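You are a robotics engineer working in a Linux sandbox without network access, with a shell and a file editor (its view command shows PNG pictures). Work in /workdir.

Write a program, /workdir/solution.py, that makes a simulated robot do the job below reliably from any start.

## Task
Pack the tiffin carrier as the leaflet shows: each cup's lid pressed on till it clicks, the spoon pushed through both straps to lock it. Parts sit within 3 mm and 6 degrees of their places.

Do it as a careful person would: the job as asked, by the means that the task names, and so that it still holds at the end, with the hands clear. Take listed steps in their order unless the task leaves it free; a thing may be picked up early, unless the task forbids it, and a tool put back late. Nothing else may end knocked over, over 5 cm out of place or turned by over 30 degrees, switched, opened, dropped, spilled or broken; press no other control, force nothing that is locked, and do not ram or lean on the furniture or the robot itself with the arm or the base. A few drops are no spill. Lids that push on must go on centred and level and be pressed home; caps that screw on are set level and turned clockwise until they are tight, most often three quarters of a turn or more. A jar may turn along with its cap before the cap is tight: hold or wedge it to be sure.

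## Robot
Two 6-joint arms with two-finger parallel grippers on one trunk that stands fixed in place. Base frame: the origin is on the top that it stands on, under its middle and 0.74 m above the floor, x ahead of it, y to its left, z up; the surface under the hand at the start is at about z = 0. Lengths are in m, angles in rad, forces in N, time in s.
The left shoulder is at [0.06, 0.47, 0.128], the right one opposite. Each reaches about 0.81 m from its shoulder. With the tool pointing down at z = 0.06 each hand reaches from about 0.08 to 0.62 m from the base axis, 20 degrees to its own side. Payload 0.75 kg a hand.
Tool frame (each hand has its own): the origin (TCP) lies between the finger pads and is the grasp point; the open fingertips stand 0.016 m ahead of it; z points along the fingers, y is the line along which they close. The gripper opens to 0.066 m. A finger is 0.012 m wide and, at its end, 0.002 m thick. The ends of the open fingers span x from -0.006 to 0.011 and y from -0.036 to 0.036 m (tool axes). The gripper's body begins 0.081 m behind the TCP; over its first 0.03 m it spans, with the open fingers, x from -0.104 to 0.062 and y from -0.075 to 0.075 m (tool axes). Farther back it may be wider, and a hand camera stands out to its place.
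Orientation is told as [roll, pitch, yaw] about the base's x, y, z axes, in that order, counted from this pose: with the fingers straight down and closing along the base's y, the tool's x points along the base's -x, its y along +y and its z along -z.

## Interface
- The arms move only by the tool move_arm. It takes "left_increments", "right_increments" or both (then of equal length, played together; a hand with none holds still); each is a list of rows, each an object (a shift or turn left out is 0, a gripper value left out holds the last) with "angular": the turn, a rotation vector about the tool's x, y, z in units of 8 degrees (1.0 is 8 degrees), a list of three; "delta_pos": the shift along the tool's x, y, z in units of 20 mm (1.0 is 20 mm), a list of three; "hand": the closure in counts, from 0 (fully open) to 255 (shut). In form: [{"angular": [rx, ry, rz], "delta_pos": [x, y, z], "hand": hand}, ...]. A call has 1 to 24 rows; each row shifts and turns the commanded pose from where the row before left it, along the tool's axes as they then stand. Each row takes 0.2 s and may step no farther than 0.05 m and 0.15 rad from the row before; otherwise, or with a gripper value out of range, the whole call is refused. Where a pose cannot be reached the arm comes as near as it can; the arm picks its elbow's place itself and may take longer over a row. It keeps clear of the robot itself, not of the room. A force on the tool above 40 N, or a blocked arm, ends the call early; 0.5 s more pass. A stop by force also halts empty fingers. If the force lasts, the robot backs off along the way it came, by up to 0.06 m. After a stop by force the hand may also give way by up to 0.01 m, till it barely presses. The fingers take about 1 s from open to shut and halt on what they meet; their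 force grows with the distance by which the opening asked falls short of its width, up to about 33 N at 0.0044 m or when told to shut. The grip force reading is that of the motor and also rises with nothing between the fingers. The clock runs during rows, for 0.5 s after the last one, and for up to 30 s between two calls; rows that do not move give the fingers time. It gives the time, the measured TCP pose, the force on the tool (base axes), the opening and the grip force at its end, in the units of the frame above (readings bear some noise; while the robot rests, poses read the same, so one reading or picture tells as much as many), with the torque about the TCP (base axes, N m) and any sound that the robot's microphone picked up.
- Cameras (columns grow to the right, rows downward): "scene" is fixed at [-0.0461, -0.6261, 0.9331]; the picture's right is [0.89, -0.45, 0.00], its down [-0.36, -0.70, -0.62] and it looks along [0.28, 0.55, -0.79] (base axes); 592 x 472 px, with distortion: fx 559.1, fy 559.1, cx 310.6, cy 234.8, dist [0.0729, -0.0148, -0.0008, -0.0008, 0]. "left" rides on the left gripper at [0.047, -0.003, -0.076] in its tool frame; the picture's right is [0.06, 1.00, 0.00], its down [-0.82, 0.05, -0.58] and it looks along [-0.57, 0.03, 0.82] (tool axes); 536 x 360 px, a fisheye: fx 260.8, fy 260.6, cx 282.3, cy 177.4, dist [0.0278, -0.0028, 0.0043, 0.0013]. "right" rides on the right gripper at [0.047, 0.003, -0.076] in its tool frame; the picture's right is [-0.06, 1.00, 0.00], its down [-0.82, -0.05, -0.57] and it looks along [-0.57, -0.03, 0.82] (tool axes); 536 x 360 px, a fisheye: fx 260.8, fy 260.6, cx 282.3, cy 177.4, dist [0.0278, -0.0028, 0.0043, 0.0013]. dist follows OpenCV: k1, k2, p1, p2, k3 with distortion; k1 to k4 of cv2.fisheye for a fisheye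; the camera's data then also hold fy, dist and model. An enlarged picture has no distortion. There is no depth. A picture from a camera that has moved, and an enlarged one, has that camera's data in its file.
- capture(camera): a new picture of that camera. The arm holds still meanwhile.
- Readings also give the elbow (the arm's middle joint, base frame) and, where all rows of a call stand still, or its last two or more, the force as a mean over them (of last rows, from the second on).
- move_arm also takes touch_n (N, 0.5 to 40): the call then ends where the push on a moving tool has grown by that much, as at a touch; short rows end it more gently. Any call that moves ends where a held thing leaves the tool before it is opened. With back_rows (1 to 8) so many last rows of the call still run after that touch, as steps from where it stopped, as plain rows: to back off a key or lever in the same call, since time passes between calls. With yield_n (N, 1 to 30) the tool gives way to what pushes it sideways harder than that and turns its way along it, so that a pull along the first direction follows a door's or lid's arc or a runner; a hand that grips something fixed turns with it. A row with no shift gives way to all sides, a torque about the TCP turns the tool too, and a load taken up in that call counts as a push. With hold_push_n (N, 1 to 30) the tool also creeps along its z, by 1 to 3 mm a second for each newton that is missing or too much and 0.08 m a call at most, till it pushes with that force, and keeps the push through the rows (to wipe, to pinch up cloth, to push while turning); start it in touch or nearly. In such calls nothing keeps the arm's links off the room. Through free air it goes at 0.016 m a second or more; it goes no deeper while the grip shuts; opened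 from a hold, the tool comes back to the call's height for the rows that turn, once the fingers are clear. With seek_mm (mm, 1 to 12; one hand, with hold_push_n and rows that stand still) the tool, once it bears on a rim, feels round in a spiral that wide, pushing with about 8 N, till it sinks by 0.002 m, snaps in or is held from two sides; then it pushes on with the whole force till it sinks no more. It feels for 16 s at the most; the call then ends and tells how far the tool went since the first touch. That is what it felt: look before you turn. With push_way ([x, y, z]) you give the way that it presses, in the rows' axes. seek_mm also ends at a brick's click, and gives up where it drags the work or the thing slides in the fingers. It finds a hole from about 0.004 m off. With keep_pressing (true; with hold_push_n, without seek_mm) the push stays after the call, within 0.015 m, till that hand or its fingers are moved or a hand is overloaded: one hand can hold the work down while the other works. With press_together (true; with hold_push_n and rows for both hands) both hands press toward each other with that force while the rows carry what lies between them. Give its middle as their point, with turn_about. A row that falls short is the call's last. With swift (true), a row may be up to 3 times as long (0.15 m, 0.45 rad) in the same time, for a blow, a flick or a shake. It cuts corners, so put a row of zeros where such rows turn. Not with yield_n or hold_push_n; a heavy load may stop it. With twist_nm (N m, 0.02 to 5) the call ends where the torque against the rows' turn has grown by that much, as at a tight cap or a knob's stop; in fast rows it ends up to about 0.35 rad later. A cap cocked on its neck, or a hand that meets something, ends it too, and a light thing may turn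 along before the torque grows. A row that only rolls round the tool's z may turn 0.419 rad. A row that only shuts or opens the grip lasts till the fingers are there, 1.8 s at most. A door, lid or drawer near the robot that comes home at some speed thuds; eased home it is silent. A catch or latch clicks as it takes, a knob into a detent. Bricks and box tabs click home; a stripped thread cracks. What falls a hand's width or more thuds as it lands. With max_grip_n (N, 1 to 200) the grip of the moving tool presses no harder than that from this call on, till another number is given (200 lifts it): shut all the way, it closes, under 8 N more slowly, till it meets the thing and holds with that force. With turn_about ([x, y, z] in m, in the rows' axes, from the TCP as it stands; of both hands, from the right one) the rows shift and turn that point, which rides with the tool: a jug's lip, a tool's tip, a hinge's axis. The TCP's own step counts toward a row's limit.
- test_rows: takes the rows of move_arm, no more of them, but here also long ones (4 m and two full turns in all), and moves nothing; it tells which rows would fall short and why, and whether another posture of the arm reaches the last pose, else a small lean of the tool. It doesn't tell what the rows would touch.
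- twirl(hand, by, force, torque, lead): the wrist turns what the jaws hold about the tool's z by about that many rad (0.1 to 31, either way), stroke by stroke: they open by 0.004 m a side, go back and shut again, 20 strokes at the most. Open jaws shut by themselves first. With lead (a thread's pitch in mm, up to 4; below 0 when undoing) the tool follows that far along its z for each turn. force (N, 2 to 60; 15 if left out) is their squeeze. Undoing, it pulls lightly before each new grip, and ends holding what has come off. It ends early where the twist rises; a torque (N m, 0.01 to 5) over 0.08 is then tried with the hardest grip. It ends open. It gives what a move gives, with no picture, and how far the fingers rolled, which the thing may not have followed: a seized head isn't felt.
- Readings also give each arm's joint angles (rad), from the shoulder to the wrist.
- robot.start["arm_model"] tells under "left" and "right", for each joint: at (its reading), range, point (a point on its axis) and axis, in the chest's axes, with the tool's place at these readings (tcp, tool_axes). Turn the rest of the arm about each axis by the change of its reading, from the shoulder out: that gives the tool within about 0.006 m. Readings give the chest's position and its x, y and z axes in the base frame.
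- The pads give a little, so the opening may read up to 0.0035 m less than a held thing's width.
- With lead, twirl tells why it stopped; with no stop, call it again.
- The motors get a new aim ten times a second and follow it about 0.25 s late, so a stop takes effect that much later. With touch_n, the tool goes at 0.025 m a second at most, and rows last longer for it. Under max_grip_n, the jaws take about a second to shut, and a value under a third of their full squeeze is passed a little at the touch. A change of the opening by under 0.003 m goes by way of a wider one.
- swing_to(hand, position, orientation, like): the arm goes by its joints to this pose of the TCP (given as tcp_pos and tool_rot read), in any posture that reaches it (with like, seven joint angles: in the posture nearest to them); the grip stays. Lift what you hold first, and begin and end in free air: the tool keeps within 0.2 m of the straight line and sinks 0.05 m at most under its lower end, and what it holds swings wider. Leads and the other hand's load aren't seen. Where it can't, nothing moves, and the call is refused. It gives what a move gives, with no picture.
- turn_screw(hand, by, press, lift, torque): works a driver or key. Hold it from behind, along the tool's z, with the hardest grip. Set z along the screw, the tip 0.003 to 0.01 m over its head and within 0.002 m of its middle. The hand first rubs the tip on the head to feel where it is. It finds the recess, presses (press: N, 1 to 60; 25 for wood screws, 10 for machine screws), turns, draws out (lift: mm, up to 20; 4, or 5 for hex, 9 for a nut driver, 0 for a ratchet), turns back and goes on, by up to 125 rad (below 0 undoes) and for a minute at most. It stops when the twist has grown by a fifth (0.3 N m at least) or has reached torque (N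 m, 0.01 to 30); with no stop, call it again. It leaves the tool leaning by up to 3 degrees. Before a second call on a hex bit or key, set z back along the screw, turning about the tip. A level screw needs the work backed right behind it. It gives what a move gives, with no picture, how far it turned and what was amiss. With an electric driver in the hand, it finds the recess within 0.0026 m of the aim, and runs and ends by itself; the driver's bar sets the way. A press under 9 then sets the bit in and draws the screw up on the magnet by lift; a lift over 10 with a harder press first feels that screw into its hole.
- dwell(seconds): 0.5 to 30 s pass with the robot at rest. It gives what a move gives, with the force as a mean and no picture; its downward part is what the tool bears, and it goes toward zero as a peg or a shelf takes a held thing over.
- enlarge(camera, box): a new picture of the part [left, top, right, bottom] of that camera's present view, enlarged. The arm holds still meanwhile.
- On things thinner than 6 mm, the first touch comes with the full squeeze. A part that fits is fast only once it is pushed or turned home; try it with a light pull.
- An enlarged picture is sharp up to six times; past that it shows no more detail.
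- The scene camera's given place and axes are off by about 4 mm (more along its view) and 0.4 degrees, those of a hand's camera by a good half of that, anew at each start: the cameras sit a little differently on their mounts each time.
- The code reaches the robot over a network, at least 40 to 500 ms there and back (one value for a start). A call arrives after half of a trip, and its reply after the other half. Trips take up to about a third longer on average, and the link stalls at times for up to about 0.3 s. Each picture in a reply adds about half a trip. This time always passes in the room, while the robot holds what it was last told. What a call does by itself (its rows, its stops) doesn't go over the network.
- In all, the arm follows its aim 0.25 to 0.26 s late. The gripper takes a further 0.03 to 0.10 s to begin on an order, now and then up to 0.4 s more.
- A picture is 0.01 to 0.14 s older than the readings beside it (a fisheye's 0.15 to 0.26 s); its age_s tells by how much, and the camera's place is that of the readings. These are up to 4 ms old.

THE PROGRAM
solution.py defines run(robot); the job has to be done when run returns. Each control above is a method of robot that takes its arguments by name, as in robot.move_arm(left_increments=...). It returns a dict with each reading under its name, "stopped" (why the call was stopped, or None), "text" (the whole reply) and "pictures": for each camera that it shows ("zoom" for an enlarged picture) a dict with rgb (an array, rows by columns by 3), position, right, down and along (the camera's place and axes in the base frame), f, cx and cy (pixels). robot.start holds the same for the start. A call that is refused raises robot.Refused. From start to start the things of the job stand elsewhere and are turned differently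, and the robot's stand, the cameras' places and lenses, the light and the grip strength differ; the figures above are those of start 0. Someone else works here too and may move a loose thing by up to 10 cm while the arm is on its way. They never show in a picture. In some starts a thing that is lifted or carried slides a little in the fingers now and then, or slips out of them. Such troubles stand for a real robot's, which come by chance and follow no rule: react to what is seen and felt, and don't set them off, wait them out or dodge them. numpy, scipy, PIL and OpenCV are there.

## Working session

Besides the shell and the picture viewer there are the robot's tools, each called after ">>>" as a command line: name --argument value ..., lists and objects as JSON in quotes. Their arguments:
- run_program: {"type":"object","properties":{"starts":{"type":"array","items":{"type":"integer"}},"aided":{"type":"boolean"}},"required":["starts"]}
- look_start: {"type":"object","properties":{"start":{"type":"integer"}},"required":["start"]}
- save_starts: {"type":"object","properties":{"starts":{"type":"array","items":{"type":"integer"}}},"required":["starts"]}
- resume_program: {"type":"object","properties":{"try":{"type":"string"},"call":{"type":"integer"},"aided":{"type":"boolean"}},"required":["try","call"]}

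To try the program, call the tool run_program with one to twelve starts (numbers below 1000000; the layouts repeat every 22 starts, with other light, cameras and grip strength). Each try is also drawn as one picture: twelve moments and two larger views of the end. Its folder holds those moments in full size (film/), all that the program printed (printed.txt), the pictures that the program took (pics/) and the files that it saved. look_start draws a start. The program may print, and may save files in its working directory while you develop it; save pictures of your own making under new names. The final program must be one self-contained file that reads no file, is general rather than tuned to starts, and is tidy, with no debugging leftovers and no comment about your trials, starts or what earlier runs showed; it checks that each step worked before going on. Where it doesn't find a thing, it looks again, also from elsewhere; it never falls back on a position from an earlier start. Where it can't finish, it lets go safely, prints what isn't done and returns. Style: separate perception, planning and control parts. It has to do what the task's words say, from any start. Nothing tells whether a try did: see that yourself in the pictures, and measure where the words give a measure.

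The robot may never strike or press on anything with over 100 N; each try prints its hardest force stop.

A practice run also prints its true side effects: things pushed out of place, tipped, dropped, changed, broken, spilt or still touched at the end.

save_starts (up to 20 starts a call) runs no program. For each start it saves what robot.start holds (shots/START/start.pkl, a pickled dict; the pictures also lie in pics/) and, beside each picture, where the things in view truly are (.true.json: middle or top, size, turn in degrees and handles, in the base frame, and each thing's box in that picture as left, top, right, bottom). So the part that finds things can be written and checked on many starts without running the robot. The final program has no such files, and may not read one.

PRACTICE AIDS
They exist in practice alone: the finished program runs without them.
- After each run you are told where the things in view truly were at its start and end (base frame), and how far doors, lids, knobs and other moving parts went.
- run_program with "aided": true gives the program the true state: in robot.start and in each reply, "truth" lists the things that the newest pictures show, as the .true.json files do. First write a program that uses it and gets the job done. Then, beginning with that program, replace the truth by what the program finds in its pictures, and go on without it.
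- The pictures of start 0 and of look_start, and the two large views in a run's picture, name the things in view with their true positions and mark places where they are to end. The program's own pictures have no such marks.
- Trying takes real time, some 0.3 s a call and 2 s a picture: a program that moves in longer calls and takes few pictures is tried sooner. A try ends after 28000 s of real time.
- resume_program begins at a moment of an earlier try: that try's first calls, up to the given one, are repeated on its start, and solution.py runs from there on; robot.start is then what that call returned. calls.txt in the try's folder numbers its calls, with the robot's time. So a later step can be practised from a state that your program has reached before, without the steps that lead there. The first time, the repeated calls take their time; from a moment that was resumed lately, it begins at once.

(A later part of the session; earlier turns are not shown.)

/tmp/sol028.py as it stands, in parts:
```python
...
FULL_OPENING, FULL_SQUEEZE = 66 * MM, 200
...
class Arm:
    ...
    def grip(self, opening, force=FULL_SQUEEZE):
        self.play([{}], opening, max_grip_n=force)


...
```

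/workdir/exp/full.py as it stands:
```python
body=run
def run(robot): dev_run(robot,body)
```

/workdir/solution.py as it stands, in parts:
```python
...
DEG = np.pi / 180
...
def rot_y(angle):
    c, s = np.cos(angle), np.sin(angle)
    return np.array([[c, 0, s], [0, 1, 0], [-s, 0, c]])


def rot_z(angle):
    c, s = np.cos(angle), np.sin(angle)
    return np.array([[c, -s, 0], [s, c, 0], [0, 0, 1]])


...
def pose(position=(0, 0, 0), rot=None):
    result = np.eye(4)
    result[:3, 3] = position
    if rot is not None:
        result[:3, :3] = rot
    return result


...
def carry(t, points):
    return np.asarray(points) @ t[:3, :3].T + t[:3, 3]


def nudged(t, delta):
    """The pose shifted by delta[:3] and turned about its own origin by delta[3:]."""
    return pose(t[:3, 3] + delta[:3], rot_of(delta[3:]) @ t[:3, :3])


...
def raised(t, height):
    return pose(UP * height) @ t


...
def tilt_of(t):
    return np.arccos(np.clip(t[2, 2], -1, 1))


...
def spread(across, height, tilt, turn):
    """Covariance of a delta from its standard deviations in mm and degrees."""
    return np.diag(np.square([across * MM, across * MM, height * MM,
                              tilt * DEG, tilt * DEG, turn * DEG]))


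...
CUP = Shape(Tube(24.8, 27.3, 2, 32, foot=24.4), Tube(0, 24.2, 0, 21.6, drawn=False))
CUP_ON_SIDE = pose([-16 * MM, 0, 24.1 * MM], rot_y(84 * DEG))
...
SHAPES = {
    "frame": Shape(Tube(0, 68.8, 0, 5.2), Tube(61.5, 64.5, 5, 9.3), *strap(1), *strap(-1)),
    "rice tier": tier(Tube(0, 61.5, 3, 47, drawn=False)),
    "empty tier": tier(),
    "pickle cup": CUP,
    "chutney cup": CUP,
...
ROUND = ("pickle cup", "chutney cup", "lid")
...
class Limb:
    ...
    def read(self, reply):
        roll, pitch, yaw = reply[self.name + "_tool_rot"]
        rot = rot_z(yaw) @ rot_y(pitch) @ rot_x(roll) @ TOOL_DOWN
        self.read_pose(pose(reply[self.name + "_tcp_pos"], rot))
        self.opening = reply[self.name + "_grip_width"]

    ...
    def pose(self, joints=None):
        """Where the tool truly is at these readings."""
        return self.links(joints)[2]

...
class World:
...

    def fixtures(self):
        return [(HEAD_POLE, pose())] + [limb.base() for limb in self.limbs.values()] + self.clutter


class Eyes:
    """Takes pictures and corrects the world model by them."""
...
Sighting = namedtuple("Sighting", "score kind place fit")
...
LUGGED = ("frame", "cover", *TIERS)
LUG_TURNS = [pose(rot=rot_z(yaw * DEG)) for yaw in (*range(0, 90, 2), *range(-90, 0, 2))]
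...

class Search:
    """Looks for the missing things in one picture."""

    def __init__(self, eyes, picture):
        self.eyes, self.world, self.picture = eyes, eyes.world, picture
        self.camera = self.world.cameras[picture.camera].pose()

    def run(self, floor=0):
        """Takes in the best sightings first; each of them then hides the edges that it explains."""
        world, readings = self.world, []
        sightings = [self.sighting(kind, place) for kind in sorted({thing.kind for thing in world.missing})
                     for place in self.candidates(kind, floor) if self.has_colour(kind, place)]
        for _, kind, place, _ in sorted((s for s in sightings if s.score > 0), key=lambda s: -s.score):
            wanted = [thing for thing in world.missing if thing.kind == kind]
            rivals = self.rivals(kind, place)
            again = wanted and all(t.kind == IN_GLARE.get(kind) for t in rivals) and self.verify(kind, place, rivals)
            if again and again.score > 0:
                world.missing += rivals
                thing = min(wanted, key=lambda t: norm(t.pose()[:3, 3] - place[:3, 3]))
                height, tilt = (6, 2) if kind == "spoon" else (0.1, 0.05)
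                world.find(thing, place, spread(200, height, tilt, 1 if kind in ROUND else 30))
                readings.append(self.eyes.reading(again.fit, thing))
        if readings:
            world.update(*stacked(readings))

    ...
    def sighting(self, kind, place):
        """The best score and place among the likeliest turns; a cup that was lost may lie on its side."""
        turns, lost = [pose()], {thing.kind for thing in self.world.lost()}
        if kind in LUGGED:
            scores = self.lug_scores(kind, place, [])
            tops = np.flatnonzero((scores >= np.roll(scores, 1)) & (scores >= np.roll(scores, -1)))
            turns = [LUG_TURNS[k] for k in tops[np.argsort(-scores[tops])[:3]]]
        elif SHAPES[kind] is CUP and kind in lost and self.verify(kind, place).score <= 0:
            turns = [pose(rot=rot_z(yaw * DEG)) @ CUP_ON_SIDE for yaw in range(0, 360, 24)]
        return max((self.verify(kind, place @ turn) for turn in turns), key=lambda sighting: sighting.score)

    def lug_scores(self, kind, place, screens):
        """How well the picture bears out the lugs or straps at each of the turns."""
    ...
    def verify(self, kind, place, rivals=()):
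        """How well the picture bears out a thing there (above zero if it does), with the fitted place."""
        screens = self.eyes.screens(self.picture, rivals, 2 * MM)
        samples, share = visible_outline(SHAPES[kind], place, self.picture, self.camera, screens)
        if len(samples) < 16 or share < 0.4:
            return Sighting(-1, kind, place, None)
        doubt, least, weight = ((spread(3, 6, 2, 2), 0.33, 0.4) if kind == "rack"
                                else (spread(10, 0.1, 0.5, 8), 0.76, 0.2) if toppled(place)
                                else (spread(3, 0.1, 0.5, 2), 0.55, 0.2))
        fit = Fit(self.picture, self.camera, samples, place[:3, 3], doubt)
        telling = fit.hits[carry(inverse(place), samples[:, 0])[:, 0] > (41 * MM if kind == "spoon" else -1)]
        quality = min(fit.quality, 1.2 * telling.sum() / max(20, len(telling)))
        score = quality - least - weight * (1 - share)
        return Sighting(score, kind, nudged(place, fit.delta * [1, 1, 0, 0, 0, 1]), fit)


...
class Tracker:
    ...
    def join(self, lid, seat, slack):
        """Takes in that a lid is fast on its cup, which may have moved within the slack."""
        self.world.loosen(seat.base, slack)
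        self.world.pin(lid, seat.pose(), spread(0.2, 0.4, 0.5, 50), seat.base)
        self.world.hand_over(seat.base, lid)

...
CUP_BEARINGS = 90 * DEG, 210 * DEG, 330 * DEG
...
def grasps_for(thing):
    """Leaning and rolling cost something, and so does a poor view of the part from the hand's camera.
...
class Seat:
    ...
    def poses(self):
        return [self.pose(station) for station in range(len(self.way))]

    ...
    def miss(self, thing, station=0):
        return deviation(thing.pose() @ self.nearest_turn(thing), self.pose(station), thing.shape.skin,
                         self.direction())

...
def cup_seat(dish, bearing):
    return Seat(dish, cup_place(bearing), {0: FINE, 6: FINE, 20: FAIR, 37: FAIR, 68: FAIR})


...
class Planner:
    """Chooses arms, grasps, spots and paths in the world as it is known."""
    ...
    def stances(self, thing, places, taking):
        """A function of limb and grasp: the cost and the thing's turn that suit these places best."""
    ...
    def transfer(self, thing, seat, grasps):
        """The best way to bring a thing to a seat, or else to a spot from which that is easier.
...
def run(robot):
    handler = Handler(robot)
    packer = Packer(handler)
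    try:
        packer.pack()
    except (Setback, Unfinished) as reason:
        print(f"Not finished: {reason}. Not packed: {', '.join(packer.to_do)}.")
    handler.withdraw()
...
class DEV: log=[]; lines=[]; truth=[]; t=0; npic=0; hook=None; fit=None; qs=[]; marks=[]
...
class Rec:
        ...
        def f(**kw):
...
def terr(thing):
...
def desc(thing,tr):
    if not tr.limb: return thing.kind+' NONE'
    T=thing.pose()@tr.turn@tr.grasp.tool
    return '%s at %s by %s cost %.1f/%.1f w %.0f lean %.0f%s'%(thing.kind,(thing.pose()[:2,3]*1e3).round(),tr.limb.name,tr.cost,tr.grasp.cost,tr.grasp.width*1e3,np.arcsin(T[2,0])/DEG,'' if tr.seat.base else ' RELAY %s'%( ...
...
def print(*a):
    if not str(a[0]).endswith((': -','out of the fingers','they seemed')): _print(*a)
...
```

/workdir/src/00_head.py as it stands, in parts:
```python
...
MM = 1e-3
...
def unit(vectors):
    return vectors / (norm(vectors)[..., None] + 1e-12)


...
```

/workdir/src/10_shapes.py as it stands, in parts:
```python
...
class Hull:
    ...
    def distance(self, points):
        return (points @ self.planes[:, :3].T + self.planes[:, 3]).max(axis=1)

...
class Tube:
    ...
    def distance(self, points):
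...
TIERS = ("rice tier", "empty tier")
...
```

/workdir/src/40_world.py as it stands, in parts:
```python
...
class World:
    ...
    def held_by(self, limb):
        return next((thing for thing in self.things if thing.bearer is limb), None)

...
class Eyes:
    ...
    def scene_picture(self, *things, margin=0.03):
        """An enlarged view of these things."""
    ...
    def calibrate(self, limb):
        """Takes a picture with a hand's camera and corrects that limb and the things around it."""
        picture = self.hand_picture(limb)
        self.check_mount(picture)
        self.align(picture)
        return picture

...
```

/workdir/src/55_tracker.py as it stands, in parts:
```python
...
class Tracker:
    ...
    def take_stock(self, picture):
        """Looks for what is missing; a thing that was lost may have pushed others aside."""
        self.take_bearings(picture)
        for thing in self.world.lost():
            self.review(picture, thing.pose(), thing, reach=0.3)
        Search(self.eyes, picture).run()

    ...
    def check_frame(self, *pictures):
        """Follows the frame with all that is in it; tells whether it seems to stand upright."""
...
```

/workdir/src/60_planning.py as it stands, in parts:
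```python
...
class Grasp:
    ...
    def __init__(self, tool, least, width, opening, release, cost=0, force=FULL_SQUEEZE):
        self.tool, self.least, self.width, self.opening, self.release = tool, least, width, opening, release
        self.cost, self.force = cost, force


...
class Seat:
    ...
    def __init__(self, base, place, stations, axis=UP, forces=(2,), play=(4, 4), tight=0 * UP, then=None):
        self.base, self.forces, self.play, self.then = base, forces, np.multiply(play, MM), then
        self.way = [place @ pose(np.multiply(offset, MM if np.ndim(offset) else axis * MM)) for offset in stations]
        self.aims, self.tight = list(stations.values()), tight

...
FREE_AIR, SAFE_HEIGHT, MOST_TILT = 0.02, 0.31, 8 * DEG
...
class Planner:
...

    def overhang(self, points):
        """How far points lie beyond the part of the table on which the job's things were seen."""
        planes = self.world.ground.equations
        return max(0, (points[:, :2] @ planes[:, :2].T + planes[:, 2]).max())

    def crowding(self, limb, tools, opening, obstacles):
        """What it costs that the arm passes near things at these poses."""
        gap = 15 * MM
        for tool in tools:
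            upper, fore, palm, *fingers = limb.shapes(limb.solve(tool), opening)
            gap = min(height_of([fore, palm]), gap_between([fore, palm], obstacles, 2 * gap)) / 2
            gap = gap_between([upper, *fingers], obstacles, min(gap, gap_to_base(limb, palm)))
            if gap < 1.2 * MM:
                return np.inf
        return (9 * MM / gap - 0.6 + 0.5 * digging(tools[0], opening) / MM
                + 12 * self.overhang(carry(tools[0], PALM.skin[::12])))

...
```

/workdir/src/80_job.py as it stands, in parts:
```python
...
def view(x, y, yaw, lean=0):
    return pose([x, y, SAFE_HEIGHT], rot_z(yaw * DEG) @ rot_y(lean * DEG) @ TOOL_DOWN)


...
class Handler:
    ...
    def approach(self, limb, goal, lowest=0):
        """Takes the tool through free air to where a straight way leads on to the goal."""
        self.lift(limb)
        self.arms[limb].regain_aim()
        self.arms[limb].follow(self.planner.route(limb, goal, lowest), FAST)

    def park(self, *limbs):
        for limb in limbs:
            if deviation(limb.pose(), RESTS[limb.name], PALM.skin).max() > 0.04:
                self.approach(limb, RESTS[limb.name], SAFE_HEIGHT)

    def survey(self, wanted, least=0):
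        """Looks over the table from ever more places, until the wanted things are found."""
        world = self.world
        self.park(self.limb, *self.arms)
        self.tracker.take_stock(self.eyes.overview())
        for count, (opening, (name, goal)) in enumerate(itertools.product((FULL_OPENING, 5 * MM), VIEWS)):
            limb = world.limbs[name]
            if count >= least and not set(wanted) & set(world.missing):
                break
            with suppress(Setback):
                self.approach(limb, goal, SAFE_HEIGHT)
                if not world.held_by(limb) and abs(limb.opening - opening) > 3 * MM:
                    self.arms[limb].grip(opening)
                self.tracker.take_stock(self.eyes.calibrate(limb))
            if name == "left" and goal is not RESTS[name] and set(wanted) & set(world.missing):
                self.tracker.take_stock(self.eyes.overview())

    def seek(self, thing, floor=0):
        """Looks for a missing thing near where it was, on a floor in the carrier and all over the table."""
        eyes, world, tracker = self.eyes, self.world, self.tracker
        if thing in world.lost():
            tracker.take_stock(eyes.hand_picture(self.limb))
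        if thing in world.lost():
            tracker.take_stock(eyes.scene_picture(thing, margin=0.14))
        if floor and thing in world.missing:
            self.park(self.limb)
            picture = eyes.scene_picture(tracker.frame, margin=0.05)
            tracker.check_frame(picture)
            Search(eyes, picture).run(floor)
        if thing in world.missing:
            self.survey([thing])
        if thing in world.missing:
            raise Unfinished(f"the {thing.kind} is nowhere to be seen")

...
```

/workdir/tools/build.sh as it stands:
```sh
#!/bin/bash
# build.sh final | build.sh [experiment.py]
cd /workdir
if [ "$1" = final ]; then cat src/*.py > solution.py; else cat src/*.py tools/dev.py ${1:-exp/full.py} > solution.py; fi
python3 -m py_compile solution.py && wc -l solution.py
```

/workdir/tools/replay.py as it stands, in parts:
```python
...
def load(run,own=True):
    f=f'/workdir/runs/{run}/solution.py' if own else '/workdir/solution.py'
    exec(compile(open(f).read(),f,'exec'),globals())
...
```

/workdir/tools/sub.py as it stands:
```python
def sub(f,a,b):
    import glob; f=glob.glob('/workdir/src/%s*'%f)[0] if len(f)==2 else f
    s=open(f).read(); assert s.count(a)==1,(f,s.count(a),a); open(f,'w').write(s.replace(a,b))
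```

View /tmp/a.png

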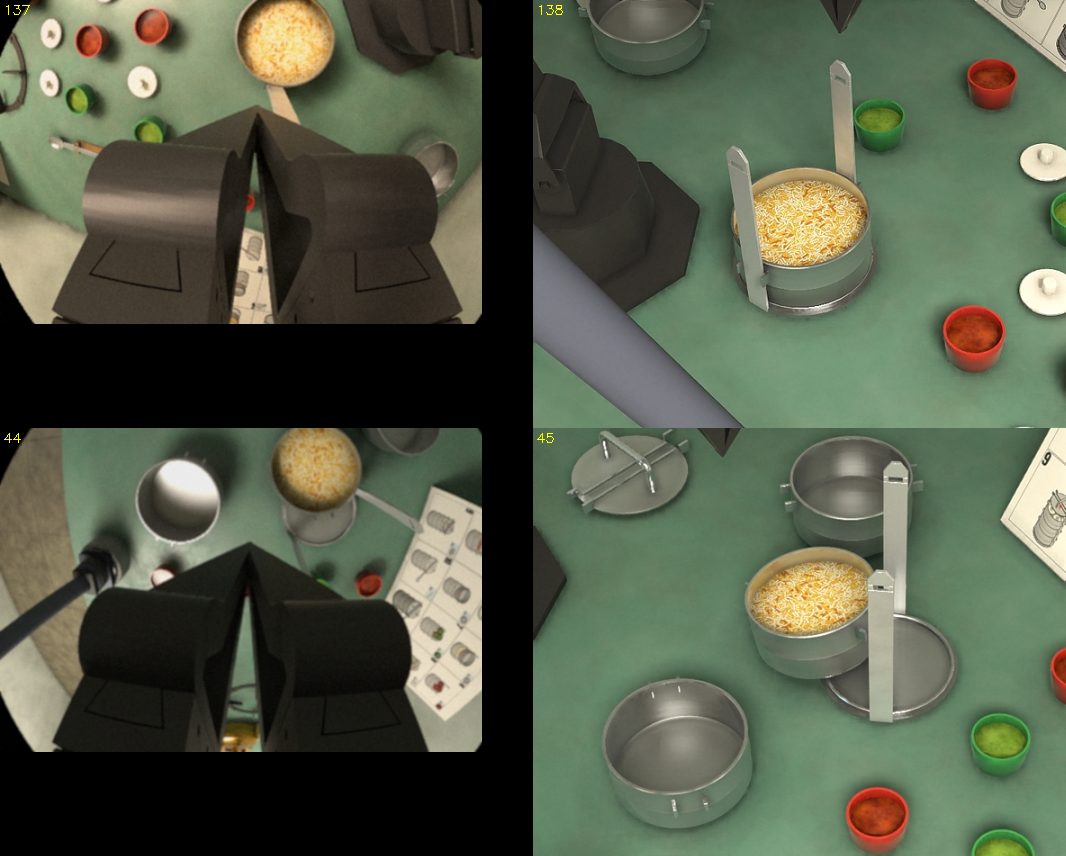

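```bash
cd /workdir && cat src/30_vision.py | sed -n 95,269p; sed -n 1,148p src/00_head.py | grep -n -A4 "def toppled\|def spread\|def levelled\|def nudged\|def tilt_of\|def deviation"
```

```text
        total = total + share * cv2.warpAffine(tile["rgb"], warp, size, flags=cv2.INTER_CUBIC)
        weight = weight + share
    return {**tiles[0], "rgb": (total / weight).round().astype(np.uint8),
            "f": focal, "cx": 0.5 - low[0], "cy": 0.5 - low[1]}


class EdgeMap:
    """A grid that tells how well an edge of each direction is borne out at each place."""

    BINS = 12

    def __init__(self, spots, normals, weights, low, high, cell):
        self.low, self.cell = low, cell
        self.size = np.maximum(2, ((high - low) / cell).astype(int) + 2)
        inside = np.flatnonzero(((spots > low) & (spots < high)).all(axis=1))
        inside = inside[np.argsort(weights[inside])]
        u, v = ((spots[inside] - low) / cell + 0.5).astype(int).T
        grid = np.zeros((self.BINS, self.size[1], self.size[0]), np.float32)
        grid[self.bin_of(normals[inside]), v, u] = weights[inside]
        self.grid = np.maximum(grid, 0.7 * np.maximum(np.roll(grid, 1, 0), np.roll(grid, -1, 0)))
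        for layer in self.grid:
            layer[:] = np.minimum(1, 2.1 * cv2.GaussianBlur(layer, (0, 0), 0.9))
            layer -= 0.7 * cv2.blur(layer, (13, 13))
            layer[[0, -1]] = layer[:, [0, -1]] = 0

    def bin_of(self, normals):
        turns = np.arctan2(normals[..., 1], normals[..., 0]) / np.pi
        return np.rint(turns * self.BINS).astype(int) % self.BINS

    def support(self, spots, normals):
        cells = np.clip(((spots - self.low) / self.cell + 0.5).astype(np.int32), 0, self.size - 1)
        return self.grid[self.bin_of(normals), cells[..., 1], cells[..., 0]]

    def sweep(self, offsets, normals):
        """The mean support of a flat template, for its origin in every cell."""
        total = np.zeros(self.grid.shape[1:], np.float32)
        height, width = total.shape
        for (u, v), k in zip(np.rint(offsets / self.cell).astype(int), self.bin_of(normals)):
            if abs(u) < width and abs(v) < height:
                total[max(0, -v):height - max(0, v), max(0, -u):width - max(0, u)] += \
                    self.grid[k, max(0, v):height + min(0, v), max(0, u):width + min(0, u)]
        return total / len(offsets)


# ======================================================================================
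# Perception: fitting outlines
# ======================================================================================

def placed(samples, place):
    samples = samples @ place[:3, :3].T
    samples[:, 0] += place[:3, 3]
    return samples


def unscreened(samples, picture, camera, screens):
    """The samples that the picture shows past the screens: shapes with their poses and margins."""
    samples = samples[picture.lens.shows(picture.lens.project(carry(inverse(camera), samples[:, 0])))]
    for screen, where, margin in screens:
        if len(samples):
            back = inverse(where)
            samples = samples[~screen.hides(carry(back, camera[:3, 3]), carry(back, samples[:, 0]), margin)]
    return samples


def visible_outline(shape, place, picture, camera, screens):
    """The edge samples of a placed shape that the picture shows, and their share of its outline."""
    eye = carry(inverse(place), camera[:3, 3])
    pixel = max(norm(eye - shape.centre), 0.05) / picture.lens.focal[0]
    samples = shape.outline(eye, np.clip(4 * pixel, 2 * MM, 5 * MM), pixel < 0.65 * MM)
    shown = unscreened(placed(samples, place), picture, camera, screens)
    return shown, len(shown) / max(1, len(samples))


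class Fit:
    """Finds the delta, about an origin, that lays edge samples onto a picture's edges.

    `quality` is the share of samples that met an edge. `rows @ delta = values` is what
    the picture says, scaled to unit noise; only so many samples count as independent.
    """

    INDEPENDENT = 20

    def __init__(self, picture, camera, samples, origin, doubt):
        self.picture, self.view = picture, inverse(camera)
        self.samples, self.origin = samples, origin
        self.doubt = doubt + spread(0.05, 0.05, 0.02, 0.02)
        self.pixel = np.median(norm(samples[:, 0] - camera[:3, 3])) / picture.lens.focal[0]
        self.tolerance = np.hypot(0.6, 0.25 * MM / self.pixel)
        self.delta = np.zeros(6)
        self.search()
        self.refine()

    def projection(self, delta):
        """Pixels, outward normals and the pixels' derivatives by the delta."""
        def project(points):
            return self.picture.lens.project(carry(self.view, points))
        rot = rot_of(delta[3:])
        arms = (self.samples[:, 0] - self.origin) @ rot.T
        points = self.origin + delta[:3] + arms
        pixels = project(points)
        by_shift = np.stack([project(points + e * 1e-6) - pixels for e in np.eye(3)], axis=2) / 1e-6
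        tangents = np.einsum("nij,nj->ni", by_shift, self.samples[:, 1] @ rot.T)
        outward = np.einsum("nij,nj->ni", by_shift, self.samples[:, 2:].sum(axis=1) @ rot.T)
        normals = unit(tangents[:, ::-1] * [1, -1])
        normals *= np.where((normals * outward).sum(axis=1) < 0, -1, 1)[:, None]
        return pixels, normals, np.concatenate([by_shift, np.cross(arms[:, None], by_shift)], axis=2)

    def search(self):
        """Tries deltas drawn from the doubt, narrowing down on ever finer edge maps."""
        random = np.random.default_rng(0)
        root = np.linalg.cholesky(self.doubt)
        some = random.permutation(len(self.samples))[:220]
        pixels, normals, slopes = (a[some] for a in self.projection(self.delta))
        across = np.einsum("ni,nij->nj", normals, slopes) @ root
        powers, axes = np.linalg.eigh(across.T @ across / len(across))
        reach = np.sqrt(np.maximum(powers, 1e-9))
        if reach[-1] < 0.7 * self.tolerance:
            return
        root = root @ axes
        low = np.maximum(pixels.min(axis=0) - 6 * reach[-1] - 12, -12)
        high = np.minimum(pixels.max(axis=0) + 6 * reach[-1] + 12, self.picture.lens.size + 12)
        finest = 1.5 * self.tolerance
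        cell, best = max(finest, reach[-1] / 4), np.zeros(6)
        trials = np.r_[[best], 1.4 * random.normal(size=(1500, 6))]
        for _ in range(8):
            edges = EdgeMap(self.picture.spots, self.picture.normals, self.picture.weights, low, high, cell)
            for width in (1.0, 0.5):
                moved = pixels + ((trials - best) @ (slopes @ root).reshape(-1, 6).T).reshape(len(trials), -1, 2)
                scores = edges.support(moved, normals).mean(axis=1) - 0.004 * (trials ** 2).sum(axis=1)
                elite = trials[np.argsort(-scores)[:24]]
                steps = random.normal(size=(480, 6)) * np.minimum(0.6, width * cell / reach)
                trials = np.r_[elite, np.repeat(elite, 20, axis=0) + steps]
            best = trials[0]
            self.delta = root @ best
            if cell <= finest:
                break
            cell = max(finest, cell / 1.7)
            pixels, normals, slopes = (a[some] for a in self.projection(self.delta))

    def offsets(self, pixels, normals, window):
        """The distance along each normal to the nearest edge of like direction, or inf."""
        picture = self.picture
        gaps, found = picture.tree.query(pixels, k=8, distance_upper_bound=window + 0.7)
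        found = np.minimum(found, len(picture.spots) - 1)
        alike = abs(np.einsum("nkj,nj->nk", picture.normals[found], normals)) > 0.92
        costs = np.where(alike, gaps + 2 * self.tolerance * (1 - picture.weights[found]), np.inf)
        chosen = found[np.arange(len(found)), costs.argmin(axis=1)]
        along = ((picture.spots[chosen] - pixels) * normals).sum(axis=1)
        return np.where(np.isfinite(costs.min(axis=1)), along, np.inf), picture.weights[chosen]

    def refine(self):
        """Robust least squares, with the outline's apparent swelling as a seventh unknown."""
        prior = np.zeros((7, 7))
        prior[:6, :6] = np.linalg.inv(self.doubt)
        prior[6, 6] = (0.5 * self.tolerance) ** -2
        state = np.r_[self.delta, 0]
        for window in np.array([4, 3, 3, 2.5, 2.5]) * self.tolerance:
            pixels, normals, slopes = self.projection(state[:6])
            offsets, strengths = self.offsets(pixels + normals * state[6], normals, window)
            met = np.isfinite(offsets)
            design = np.c_[np.einsum("ni,nij->nj", normals, slopes), np.ones(len(met))][met]
            weights = strengths[met] / (self.tolerance ** 2 + offsets[met] ** 2) / (1 + met.sum() / self.INDEPENDENT)
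            information = design.T @ (design * weights[:, None])
            pull = design.T @ (weights * offsets[met]) + information @ state
            state = np.linalg.solve(information + prior, pull)
        self.delta = state[:6]
        self.hits = (abs(offsets) < 1.6 * self.tolerance) * np.minimum(1, 1.5 * strengths)
        self.quality = self.hits.mean()
        coupling = information[:6, 6] / (information[6, 6] + prior[6, 6])
        powers, axes = np.linalg.eigh(information[:6, :6] - np.outer(coupling, information[6, :6]))
        roots = np.sqrt(np.maximum(powers, 1e-3))
        self.rows = axes.T * roots[:, None]
        self.values = axes.T @ (pull[:6] - coupling * pull[6]) / roots


83:def nudged(t, delta):
84-    """The pose shifted by delta[:3] and turned about its own origin by delta[3:]."""
85-    return pose(t[:3, 3] + delta[:3], rot_of(delta[3:]) @ t[:3, :3])
86-
87-
--
101:def tilt_of(t):
102-    return np.arccos(np.clip(t[2, 2], -1, 1))
103-
104-
105:def levelled(t, height=None):
106-    """The pose turned upright by the shortest way, at the given height if there is one."""
107-    axis = np.cross(t[:3, 2], UP)
108-    rot = rot_of(axis / (norm(axis) + 1e-12) * tilt_of(t)) @ t[:3, :3]
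109-    return pose([t[0, 3], t[1, 3], t[2, 3] if height is None else height], rot)
--
132:def toppled(place):
133-    return tilt_of(place) > 60 * DEG
134-
135-
136:def deviation(place, goal, points, direction=UP):
137-    """How far these points are from where the goal would have them: across a direction and along it."""
138-    shifts = carry(place, points) - carry(goal, points)
139-    along = shifts @ direction
140-    return np.array([norm(shifts - np.outer(along, direction)).max(), abs(along).max()])
--
143:def spread(across, height, tilt, turn):
144-    """Covariance of a delta from its standard deviations in mm and degrees."""
145-    return np.diag(np.square([across * MM, across * MM, height * MM,
146-                              tilt * DEG, tilt * DEG, turn * DEG]))
147-
```

```bash
cd /workdir && export OMP_NUM_THREADS=1 OPENBLAS_NUM_THREADS=1; bash tools/build.sh; cat > exp/r32.py <<'E'
exec(open('/workdir/solution.py').read())
class R: pass
R.start,out=pickle.load(open('/tmp/st_036_start219.pkl','rb'))
for c,blob,g,DEV.truth in out:
    w,pic=pickle.loads(blob); w.ground=ConvexHull(g); cup=w.missing[0]
    dish=max((t for t in w.things if t.kind in TIERS),key=lambda t:t.pose()[2,3])
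    seats=[cup_seat(dish,b+s) for b in CUP_BEARINGS for s in (0,np.pi)]
    Search(Eyes(R,w),pic).run(seats[0].pose()[2,3]); print(c,pic.camera,len(w.missing),terr(cup),terr(dish))
    if w.missing: continue
    seat=min(seats,key=lambda s:distance(cup,s.pose())); print(seat.miss(cup)*1e3,[round(distance(t,cup.pose())*1e3,1) for t in w.things if t.kind==cup.kind],distance(dish,cup.pose()))
    P=Planner(w); print(desc(cup,P.transfer(cup,seat,grasps_for(cup))))
    tk=P.stances(cup,[cup.pose()],True); pt=P.stances(cup,seat.poses(),False)
    for gr in grasps_for(cup):
        if gr.width<0.01: print(round(gr.cost,1),[(round(tk(l,gr)[0],1),round(pt(l,gr)[0],1)) for l in w.limbs.values()])
E
python3 exp/r32.py; grep -n "CUP_ON_SIDE\|SPOON_ON" src/10_shapes.py
```

```text
2438 solution.py
626 left 0 err [10.4  4.6  0.7] tilt 0.0/0 err [10.6  4.8  0.5] yaw -0.3 tilt 0.4/0
[4.  0.4] [np.float64(0.0), np.float64(56.6), np.float64(53.9)] 0.031373785713518655
chutney cup at [161. 334.] by left cost 4.2/2.6 w 3 lean 24
0.0 [(np.float64(4.0), np.float64(1.4)), (44, 44)]
0.0 [(np.float64(4.0), np.float64(1.9)), (44, 44)]
0.8 [(np.float64(2.9), np.float64(1.4)), (44, 44)]
0.8 [(np.float64(4.1), 44), (44, 44)]
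1.6 [(np.float64(1.8), np.float64(1.6)), (44, 44)]
1.6 [(np.float64(6.0), 44), (44, 44)]
1.8 [(np.float64(1.5), np.float64(1.8)), (44, 44)]
1.8 [(np.float64(2.0), np.float64(1.6)), (44, 44)]
2.6 [(np.float64(0.8), np.float64(0.8)), (44, 44)]
2.6 [(np.float64(2.4), np.float64(1.0)), (44, 44)]
627 scene 0 err [  6.  -13.9  10.5] tilt 84.0/0 err [10.6  4.8  0.5] yaw -0.3 tilt 0.4/0
[55.2 48.5] [np.float64(0.0), np.float64(35.1), np.float64(22.3)] 0.0243262275358905
chutney cup NONE
0.0 [(44, np.float64(3.9)), (44, 44)]
0.0 [(44, np.float64(4.0)), (44, 44)]
0.8 [(44, np.float64(3.9)), (44, 44)]
0.8 [(44, np.float64(5.0)), (44, 44)]
1.6 [(44, np.float64(3.9)), (44, 44)]
1.6 [(44, np.float64(5.0)), (44, 44)]
1.8 [(44, np.float64(5.3)), (44, 44)]
1.8 [(44, np.float64(4.0)), (44, 44)]
2.6 [(44, np.float64(5.3)), (44, 44)]
2.6 [(44, np.float64(4.0)), (44, 44)]
631 scene 0 err [  5.2 -12.9  10.5] tilt 84.0/0 err [10.6  4.8  0.5] yaw -0.3 tilt 0.4/0
[52.7 48.6] [np.float64(0.0), np.float64(75.5), np.float64(41.1)] 0.04360947092626146
chutney cup NONE
0.0 [(44, np.float64(0.5)), (44, 44)]
0.0 [(44, np.float64(0.7)), (44, 44)]
0.8 [(44, np.float64(3.8)), (44, 44)]
0.8 [(44, np.float64(0.7)), (44, 44)]
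1.6 [(44, np.float64(5.1)), (44, 44)]
1.6 [(44, np.float64(1.0)), (44, 44)]
1.8 [(44, np.float64(0.6)), (44, 44)]
1.8 [(44, np.float64(4.0)), (44, 44)]
2.6 [(44, np.float64(0.7)), (44, 44)]
2.6 [(44, np.float64(5.1)), (44, 44)]
181:CUP_ON_SIDE = pose([-16 * MM, 0, 24.1 * MM], rot_y(84 * DEG))
185:SPOON_ON_TABLE, SPOON_ON_REST = pose(UP * 5 * MM, rot_y(-1.1 * DEG)), pose(UP * 16 * MM)
```

```bash
cd /workdir && export OMP_NUM_THREADS=1 OPENBLAS_NUM_THREADS=1; cp -r src /tmp/src_036; cat > /tmp/e.py <<'E'
import sys; sys.path.insert(0,'tools')
from sub import sub
sub('50','''    def __init__(self, eyes, picture):
        self.eyes, self.world, self.picture = eyes, eyes.world, picture
''','''    def __init__(self, eyes, picture):
        self.eyes, self.world, self.picture = eyes, eyes.world, picture
''')
sub('50','''class Search:
''','''def fallen_poses(shape):
    """How a part may lie after a fall: propped up on something low or, if it is a cup, on its side."""
    propped = [pose(rot=rot_z(yaw) @ rot_y(7 * DEG) @ rot_z(-yaw)) for yaw in np.arange(0, 360, 60) * DEG]
    lying = [pose(rot=rot_z(yaw)) @ CUP_ON_SIDE for yaw in np.arange(0, 360, 24) * DEG if shape is CUP]
    return [raised(place, -carry(place, shape.skin)[:, 2].min()) for place in propped] + lying


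class Search:
''')
sub('50','''                height, tilt = (6, 2) if kind == "spoon" else (0.1, 0.05)
''','''                height, tilt = (6, 2) if kind == "spoon" or askew(place) else (0.1, 0.05)
''')
sub('50','''        """The best score and place among the likeliest turns; a cup that was lost may lie on its side."""
        turns, lost = [pose()], {thing.kind for thing in self.world.lost()}
        if kind in LUGGED:
            scores = self.lug_scores(kind, place, [])
            tops = np.flatnonzero((scores >= np.roll(scores, 1)) & (scores >= np.roll(scores, -1)))
            turns = [LUG_TURNS[k] for k in tops[np.argsort(-scores[tops])[:3]]]
        elif SHAPES[kind] is CUP and kind in lost and self.verify(kind, place).score <= 0:
            turns = [pose(rot=rot_z(yaw * DEG)) @ CUP_ON_SIDE for yaw in range(0, 360, 24)]
        return max((self.verify(kind, place @ turn) for turn in turns), key=lambda sighting: sighting.score)
''','''        """The best score and place among the likeliest turns; what was lost is near, but may not stand level."""
        def best_of(base, turns):
            return max((self.verify(kind, base @ turn) for turn in turns), key=lambda sighting: sighting.score)

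        turns, lost = [pose()], any(thing.kind == kind for thing in self.world.lost())
        if lost and self.world.overhang(place[None, :3, 3]) > 0.2:
            return Sighting(-1, kind, place, None)
        if kind in LUGGED:
            scores = self.lug_scores(kind, place, [])
            tops = np.flatnonzero((scores >= np.roll(scores, 1)) & (scores >= np.roll(scores, -1)))
            turns = [LUG_TURNS[k] for k in tops[np.argsort(-scores[tops])[:3]]]
        best = best_of(place, turns)
        if lost and best.score <= 0 and place[2, 3] == 0 and kind in (*ROUND, *TIERS, "cover"):
            return best_of(best.place, fallen_poses(SHAPES[kind]))
        return best
''')
sub('50','''                                else (spread(10, 0.1, 0.5, 8), 0.76, 0.2) if toppled(place)
''','''                                else (spread(10, 0.1, 0.5, 8), 0.76, 0.4) if toppled(place)
                                else (spread(6, 2, 3, 4), 0.64, 0.4) if askew(place)
''')
sub('50','''        return Sighting(score, kind, nudged(place, fit.delta * [1, 1, 0, 0, 0, 1]), fit)
''','''        return Sighting(score, kind, nudged(place, fit.delta * (askew(place) or [1, 1, 0, 0, 0, 1])), fit)
''')
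sub('00','''def toppled(place):
''','''def askew(place):
    return DEG < tilt_of(place) < 60 * DEG


def toppled(place):
''')
sub('60','''    def overhang(self, points):
        """How far points lie beyond the part of the table on which the job's things were seen."""
        planes = self.world.ground.equations
        return max(0, (points[:, :2] @ planes[:, :2].T + planes[:, 2]).max())

''','')
sub('40','''    def fixtures(self):
''','''    def overhang(self, points):
        """How far points lie beyond the part of the table on which the job's things were seen."""
        planes = self.ground.equations
        return max(0, (points[:, :2] @ planes[:, :2].T + planes[:, 2]).max())

    def fixtures(self):
''')
s=open('src/60_planning.py').read().replace('self.overhang(','self.world.overhang('); open('src/60_planning.py','w').write(s)
E
python3 /tmp/e.py; grep -rn "overhang" exp/full.py tools/*.py exp/dev*.py 2>/dev/null; bash tools/build.sh; cat > exp/r33.py <<'E'
exec(open('/workdir/solution.py').read())
import sys
class R: pass
ver=Search.verify
for name in sys.argv[1:]:
  R.start,out=pickle.load(open('/tmp/st_%s.pkl'%name,'rb'))
  for c,blob,g,DEV.truth in out:
    w,pic=pickle.loads(blob); w.ground=ConvexHull(g); th=w.missing[0]; t=time.time(); rec=[]
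    def v(s,*a):
        r=ver(s,*a); rec.append(r); return r
    Search.verify=v
    Search(Eyes(R,w),pic).run()
    tops=[max([r for r in rec if f(r.place)],key=lambda r:r.score,default=None) for f in (lambda p:tilt_of(p)<DEG,askew,toppled)]
    print(name[-3:],c,pic.camera,th.kind,'|',' '.join('%.2f@%d,%d'%(r.score,*r.place[:2,3]*1e3) if r else '-' for r in tops),'|',terr(th) if th not in w.missing else '','%.1fs'%(time.time()-t),flush=True)
E
ls /tmp/st_*; (python3 exp/r33.py 036_start210 036_start201 036_start219 >/tmp/o1 2>&1 & python3 exp/r33.py 036_start211 032_start182 > /tmp/o2 2>&1; wait); cat /tmp/o1 /tmp/o2
```

```text
2456 solution.py
/tmp/st_032_start182.pkl
/tmp/st_035_start207.pkl
/tmp/st_036_start201.pkl
/tmp/st_036_start210.pkl
/tmp/st_036_start211.pkl
/tmp/st_036_start219.pkl
210 137 left empty tier | -0.30@370,-162 -0.43@118,420 - |  0.5s
210 138 scene empty tier | 0.01@277,674 -0.30@252,624 - |  1.3s
210 141 scene empty tier | -0.08@277,672 0.15@284,687 - | err [ 3.2 -1.6  0. ] yaw -0.0 tilt 12.0/11 1.4s
210 150 scene empty tier | 0.17@540,712 0.13@285,689 - | err [ 4.   0.  -1.2] yaw -10.4 tilt 12.1/11 4.0s
210 154 left empty tier | -0.06@282,684 0.03@544,713 - |  2.0s
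210 158 right empty tier | -0.25@228,-78 -0.27@358,-287 - |  2.5s
210 161 right empty tier | -0.29@241,-489 -0.30@196,-569 - |  1.4s
210 165 left empty tier | -0.33@611,296 -0.27@365,-176 - |  1.7s
210 174 scene empty tier | -0.08@277,673 0.14@285,689 - | err [ 3.9 -0.3 -0.9] yaw -14.3 tilt 12.0/11 4.0s
201 245 left pickle cup | -0.38@540,165 -0.27@556,157 -0.16@187,195 |  0.8s
201 246 scene pickle cup | 0.16@181,172 0.14@180,173 -0.16@181,157 |  0.7s
201 250 scene pickle cup | - - - |  0.2s
201 259 scene pickle cup | 0.16@181,172 0.17@180,173 -0.10@171,170 |  2.4s
201 263 left pickle cup | - - - |  0.2s
201 267 right pickle cup | -0.24@377,-580 -0.27@371,-534 -0.20@401,-572 |  1.7s
219 626 left chutney cup | - - - |  0.2s
219 627 scene chutney cup | - - - |  0.3s
219 631 scene chutney cup | - - - |  0.2s
211 44 left rice tier | 0.00@346,223 0.03@348,223 - |  1.2s
211 45 scene rice tier | -0.15@324,186 0.09@344,218 - | err [-3.  -0.8 -1.3] yaw -20.2 tilt 8.1/9 2.0s
211 49 left rice tier | -0.15@345,215 -0.22@342,215 - |  0.2s
211 50 scene rice tier | -0.17@341,234 0.18@345,218 - | err [-2.9 -0.7 -1.5] yaw 0.2 tilt 8.2/9 2.1s
211 51 scene rice tier | -0.13@341,235 0.20@345,219 - | err [-2.7 -0.  -2.2] yaw 4.1 tilt 8.0/9 2.2s
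211 60 scene rice tier | -0.08@346,230 0.18@344,217 - | err [-3.2 -1.2 -0.7] yaw 18.1 tilt 8.1/9 1.3s
211 64 left rice tier | -0.11@346,215 -0.11@344,215 - |  0.6s
211 68 right rice tier | - - - |  0.1s
211 71 right rice tier | -0.35@251,-378 -0.44@257,-381 - |  0.8s
211 75 left rice tier | -0.05@344,222 0.09@350,221 - | err [ 0.1 -0.6 -5.9] yaw 1.1 tilt 10.0/9 0.9s
211 84 scene rice tier | -0.13@341,235 0.18@345,217 - | err [-3.1 -1.3 -0.6] yaw 18.3 tilt 8.1/9 1.4s
211 87 left rice tier | 0.26@342,223 0.08@342,222 - | err [-3.9  0.1 -5.7] yaw 28.5 tilt 2.6/9 1.0s
182 560 left chutney cup | -0.36@520,116 -0.37@492,39 -0.02@477,19 |  1.5s
182 561 scene chutney cup | 0.06@493,76 -0.02@495,33 0.21@478,18 |  5.5s
182 564 scene chutney cup | - - - |  0.3s
182 573 scene chutney cup | 0.10@493,76 -0.15@495,34 0.10@477,19 |  0.9s
182 577 left chutney cup | -0.08@497,82 -0.07@484,92 -0.09@478,104 |  0.7s
182 581 right chutney cup | - - - |  0.2s
182 584 right chutney cup | - - - |  0.2s
182 588 left chutney cup | - - - |  0.2s
182 597 scene chutney cup | 0.05@493,76 -0.12@495,34 0.12@478,18 |  0.9s
182 600 left chutney cup | 0.06@494,77 -0.10@497,82 -0.15@486,103 |  0.5s
182 609 scene chutney cup | 0.08@493,76 -0.14@492,33 0.18@478,18 |  1.5s
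182 613 left chutney cup | - - - |  0.2s
```

```bash
cd /workdir && export OMP_NUM_THREADS=1 OPENBLAS_NUM_THREADS=1; cat > /tmp/e.py <<'E'
import sys; sys.path.insert(0,'tools')
from sub import sub
sub('80','''    def survey(self, wanted, least=0):
''','''    def look_from(self, limb, goal, opening=FULL_OPENING):
        self.approach(limb, goal, SAFE_HEIGHT)
        if not self.world.held_by(limb) and abs(limb.opening - opening) > 3 * MM:
            self.arms[limb].grip(opening)
        return self.eyes.calibrate(limb)

    def survey(self, wanted, least=0):
''')
sub('80','''            limb = world.limbs[name]
            if count >= least and not set(wanted) & set(world.missing):
                break
            with suppress(Setback):
                self.approach(limb, goal, SAFE_HEIGHT)
                if not world.held_by(limb) and abs(limb.opening - opening) > 3 * MM:
                    self.arms[limb].grip(opening)
                self.tracker.take_stock(self.eyes.calibrate(limb))
''','''            if count >= least and not set(wanted) & set(world.missing):
                break
            with suppress(Setback):
                self.tracker.take_stock(self.look_from(world.limbs[name], goal, opening))
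''')
sub('80','''    def seek(self, thing, floor=0):
''','''    def search_carrier(self, floor):
        """Looks for what is missing on a floor in the carrier, from above and from the side."""
        limb, frame = self.world.limbs["left"], self.tracker.frame
        outward = unit((frame.pose() - limb.shoulder)[:2, 3])
        above = view(*(frame.pose()[:2, 3] - 0.04 * outward), np.arctan2(*outward[::-1]) / DEG)
        self.park(self.world.limbs["right"])
        for picture in self.look_from(limb, above), self.eyes.scene_picture(frame, margin=0.05):
            self.tracker.check_frame(picture)
            Search(self.eyes, picture).run(floor)

    def seek(self, thing, floor=0):
''')
sub('80','''            self.park(self.limb)
            picture = eyes.scene_picture(tracker.frame, margin=0.05)
            tracker.check_frame(picture)
            Search(eyes, picture).run(floor)
''','''            self.search_carrier(floor)
''')
E
python3 /tmp/e.py; bash tools/build.sh; cat tools/fake.py; cat exp/inj.py
```

```text
2465 solution.py
# a kinematic stand-in for the robot: tests the planning and catches plain bugs before a real try
import sys,pickle,json,numpy as np
exec(compile(open(__import__('os').environ.get('SOL','/workdir/solution.py')).read(),'solution.py','exec'))
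from scipy.spatial.transform import Rotation as Rot
from multiprocessing import Pool
class Fake:
    class Refused(Exception): pass
    def __init__(s,n):
        s.d=pickle.load(open(f'/tmp/world{n}.pkl','rb')); s.start=s.d['start']; s.start.pop('truth',0)
        s.truth=pickle.load(open(f'/tmp/sv{n}.pkl','rb'))['truth']
        s.T={h:Limb(h,s.start).pose() for h in HANDS}; s.w={h:0.066 for h in HANDS}; s.t=0
    def rep(s):
        r=dict(s.start,pictures={},stopped=None,text='time',time=s.t)
        for h in HANDS:
            r[h+'_tcp_pos']=s.T[h][:3,3].tolist(); r[h+'_tool_rot']=Rot.from_matrix(s.T[h][:3,:3]@TOOL_DOWN).as_euler('xyz').tolist(); r[h+'_grip_width']=s.w[h]
            q=Limb(h,r).joints; r[h+'_joint angles']=[q[0],q[1],0,*q[2:]]
        return r
    def swing_to(s,**k): s.T[k['hand']]=pose(k['position'],Rot.from_euler('xyz',k['orientation']).as_matrix()@TOOL_DOWN); return s.rep()
    def move_arm(s,**k):
        json.dumps(k); s.t+=1
        for h in HANDS:
            rows=k.get(h+'_increments',[]); assert len(rows)<=24
            for r in rows:
                d=np.array(r.get('delta_pos',[0,0,0]))*.02; a=np.array(r.get('angular',[0,0,0]))*8*DEG; assert norm(d)<=.05 and norm(a)<=.15
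                s.T[h]=s.T[h]@pose(d,rot_of(a)); s.t+=.2
                if 'hand' in r: s.w[h]=.066*(1-r['hand']/255) or G['H'].grasp.width
        return s.rep()
G={}
Arm.command=lambda s,j,w,push=None: j
_press=Arm.press
def press(s,*a): _press(s,*a); s.clicked=True
Arm.press=press
Eyes.hand_picture=Eyes.scene_picture=Eyes.calibrate=Eyes.overview=lambda *a,**k: None
Eyes.measure=lambda *a,**k: True
class Search:
    def __init__(s,*a): pass
    def __getattr__(s,n): return lambda *a: []
def stock(s,picture):
    w=s.world
    for m in list(w.missing) if w.things and 'end' in G else []:
        if m in w.things: w.find(m,G['end'],spread(1,.1,.05,1))
    if w.things: return
    for k,T in G['R'].d['things']:
        if k=='spoon': T[2,3]=.0162
        w.find(next(m for m in w.missing if m.kind==k),T,spread(1,.1,.05,1))
    for m in list(w.missing):
        for t in G['R'].truth:
            T=pose(t['centre'][:2]+[0],rot_z(t['yaw']*DEG))
            if KIND.get(t['name'],t['name'])==m.kind and m in w.missing and all(distance(x,T)>.04 for x in w.things): w.find(m,T,spread(1,.1,.05,1)); say('added',m.kind,T[:2,3]*1e3)
    say('== frame',(s.frame.pose()[:2,3]*1e3).round(),round(yaw_of(s.frame.pose())/DEG))
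Tracker.take_stock=stock; Tracker.check_lugs=Tracker.cup_hangs=Tracker.take_bearings=lambda *a: None
_hi=Handler.__init__
def hi(s,r): _hi(s,r); G['H']=s
Handler.__init__=hi
_route=Planner.route
def route(s,limb,goal,lowest):
    try: return _route(s,limb,goal,lowest)
    except Setback:
        w=s.world; k=sum('NOWAY' in l for l in DEV.lines); say('NOWAY',limb.name,limb.pose()[:3,3]*1e3,limb.joints.round(2).tolist(),goal[:3,3]*1e3,limb.solve(goal).round(2).tolist())
        if k in (0,3): pickle.dump(dict(start=G['R'].start,things=[(t.kind,t.pose(),t.goes_with(limb)) for t in w.things],joints={h:(l.joints,l.opening) for h,l in w.limbs.items()},limb=limb.name,goal=goal,lowest=lowest,ground=w.ground.points),open(f'/tmp/noway{G["n"]}_{k}.pkl','wb'))
        raise
Planner.route=route
_st=Planner.stroke
def st(s,*a): r=_st(s,*a); G['end']=r.track[-1]; return r
Planner.stroke=st
def one(n):
    G['n']=n
    DEV.lines=[]; DEV.log=[]; G['R']=Fake(n); run(G['R'])
    open(f'/tmp/fake{n}.txt','w').write('\n'.join(DEV.lines)+'\n')
    return n
if __name__=='__main__':
    Pool(2).map(one,[int(a) for a in sys.argv[1:]] or [0,1,2,3,26]+list(range(5,22)),1)
body=run
class INJ: plan={}; now=False; ops=0
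_send,_play,_fill=Arm.send,Arm.play,Handler.fill
def fill(s,seat,thing):
    INJ.ops+=1; r=INJ.rng
    if thing.kind!='lid' and INJ.ops>=INJ.first and r.random()<(0.35 if thing.kind in ROUND else 0.55):
        INJ.plan[thing]=['carry'] if r.random()<0.65 else ['lead',int(r.integers(1,2*len(seat.way)//2+1))]
    return _fill(s,seat,thing)
def send(s,commands,opening=None):
    held=s.world.held_by(s.limb); p=INJ.plan.get(held); st=[f.name for f in traceback.extract_stack()]
    if p and p[0]=='lead' and 'lead_in' in st: p[1]-=1
    if p and (p[0]=='carry' and 'approach' in st and len(commands)>9 or p[0]=='lead' and p[1]==0):
        del INJ.plan[held]; k=int(INJ.rng.integers(5,len(commands)-1)) if p[0]=='carry' else len(commands)
        INJ.now=True; _send(s,commands[:k]); say('## INJECTED',held.kind,p[0],k,len(commands),s.limb.pose()[:3,3]*1e3); s.grip(0)
        print('inj',held.kind,p[0],'%.2f'%s.limb.pose()[2,3])
        raise Setback('-')
    return _send(s,commands,opening)
def play(s,rows,opening,**o):
    if INJ.now: INJ.now=False; rows[max(0,len(rows)-2)]['hand']=int(255*(1-min(0.066,s.limb.opening+0.012)/FULL_OPENING))
    return _play(s,rows,opening,**o)
Arm.send,Arm.play,Handler.fill=send,play,fill
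_print=print
def print(*a):
    if not str(a[0]).endswith((': -','out of the fingers','they seemed')): _print(*a)
def run(robot):
    INJ.rng=np.random.default_rng(int(robot.start['pictures']['scene']['rgb'].sum())); INJ.first=INJ.rng.choice([0,0,9,13])
    dev_run(robot,body)
```

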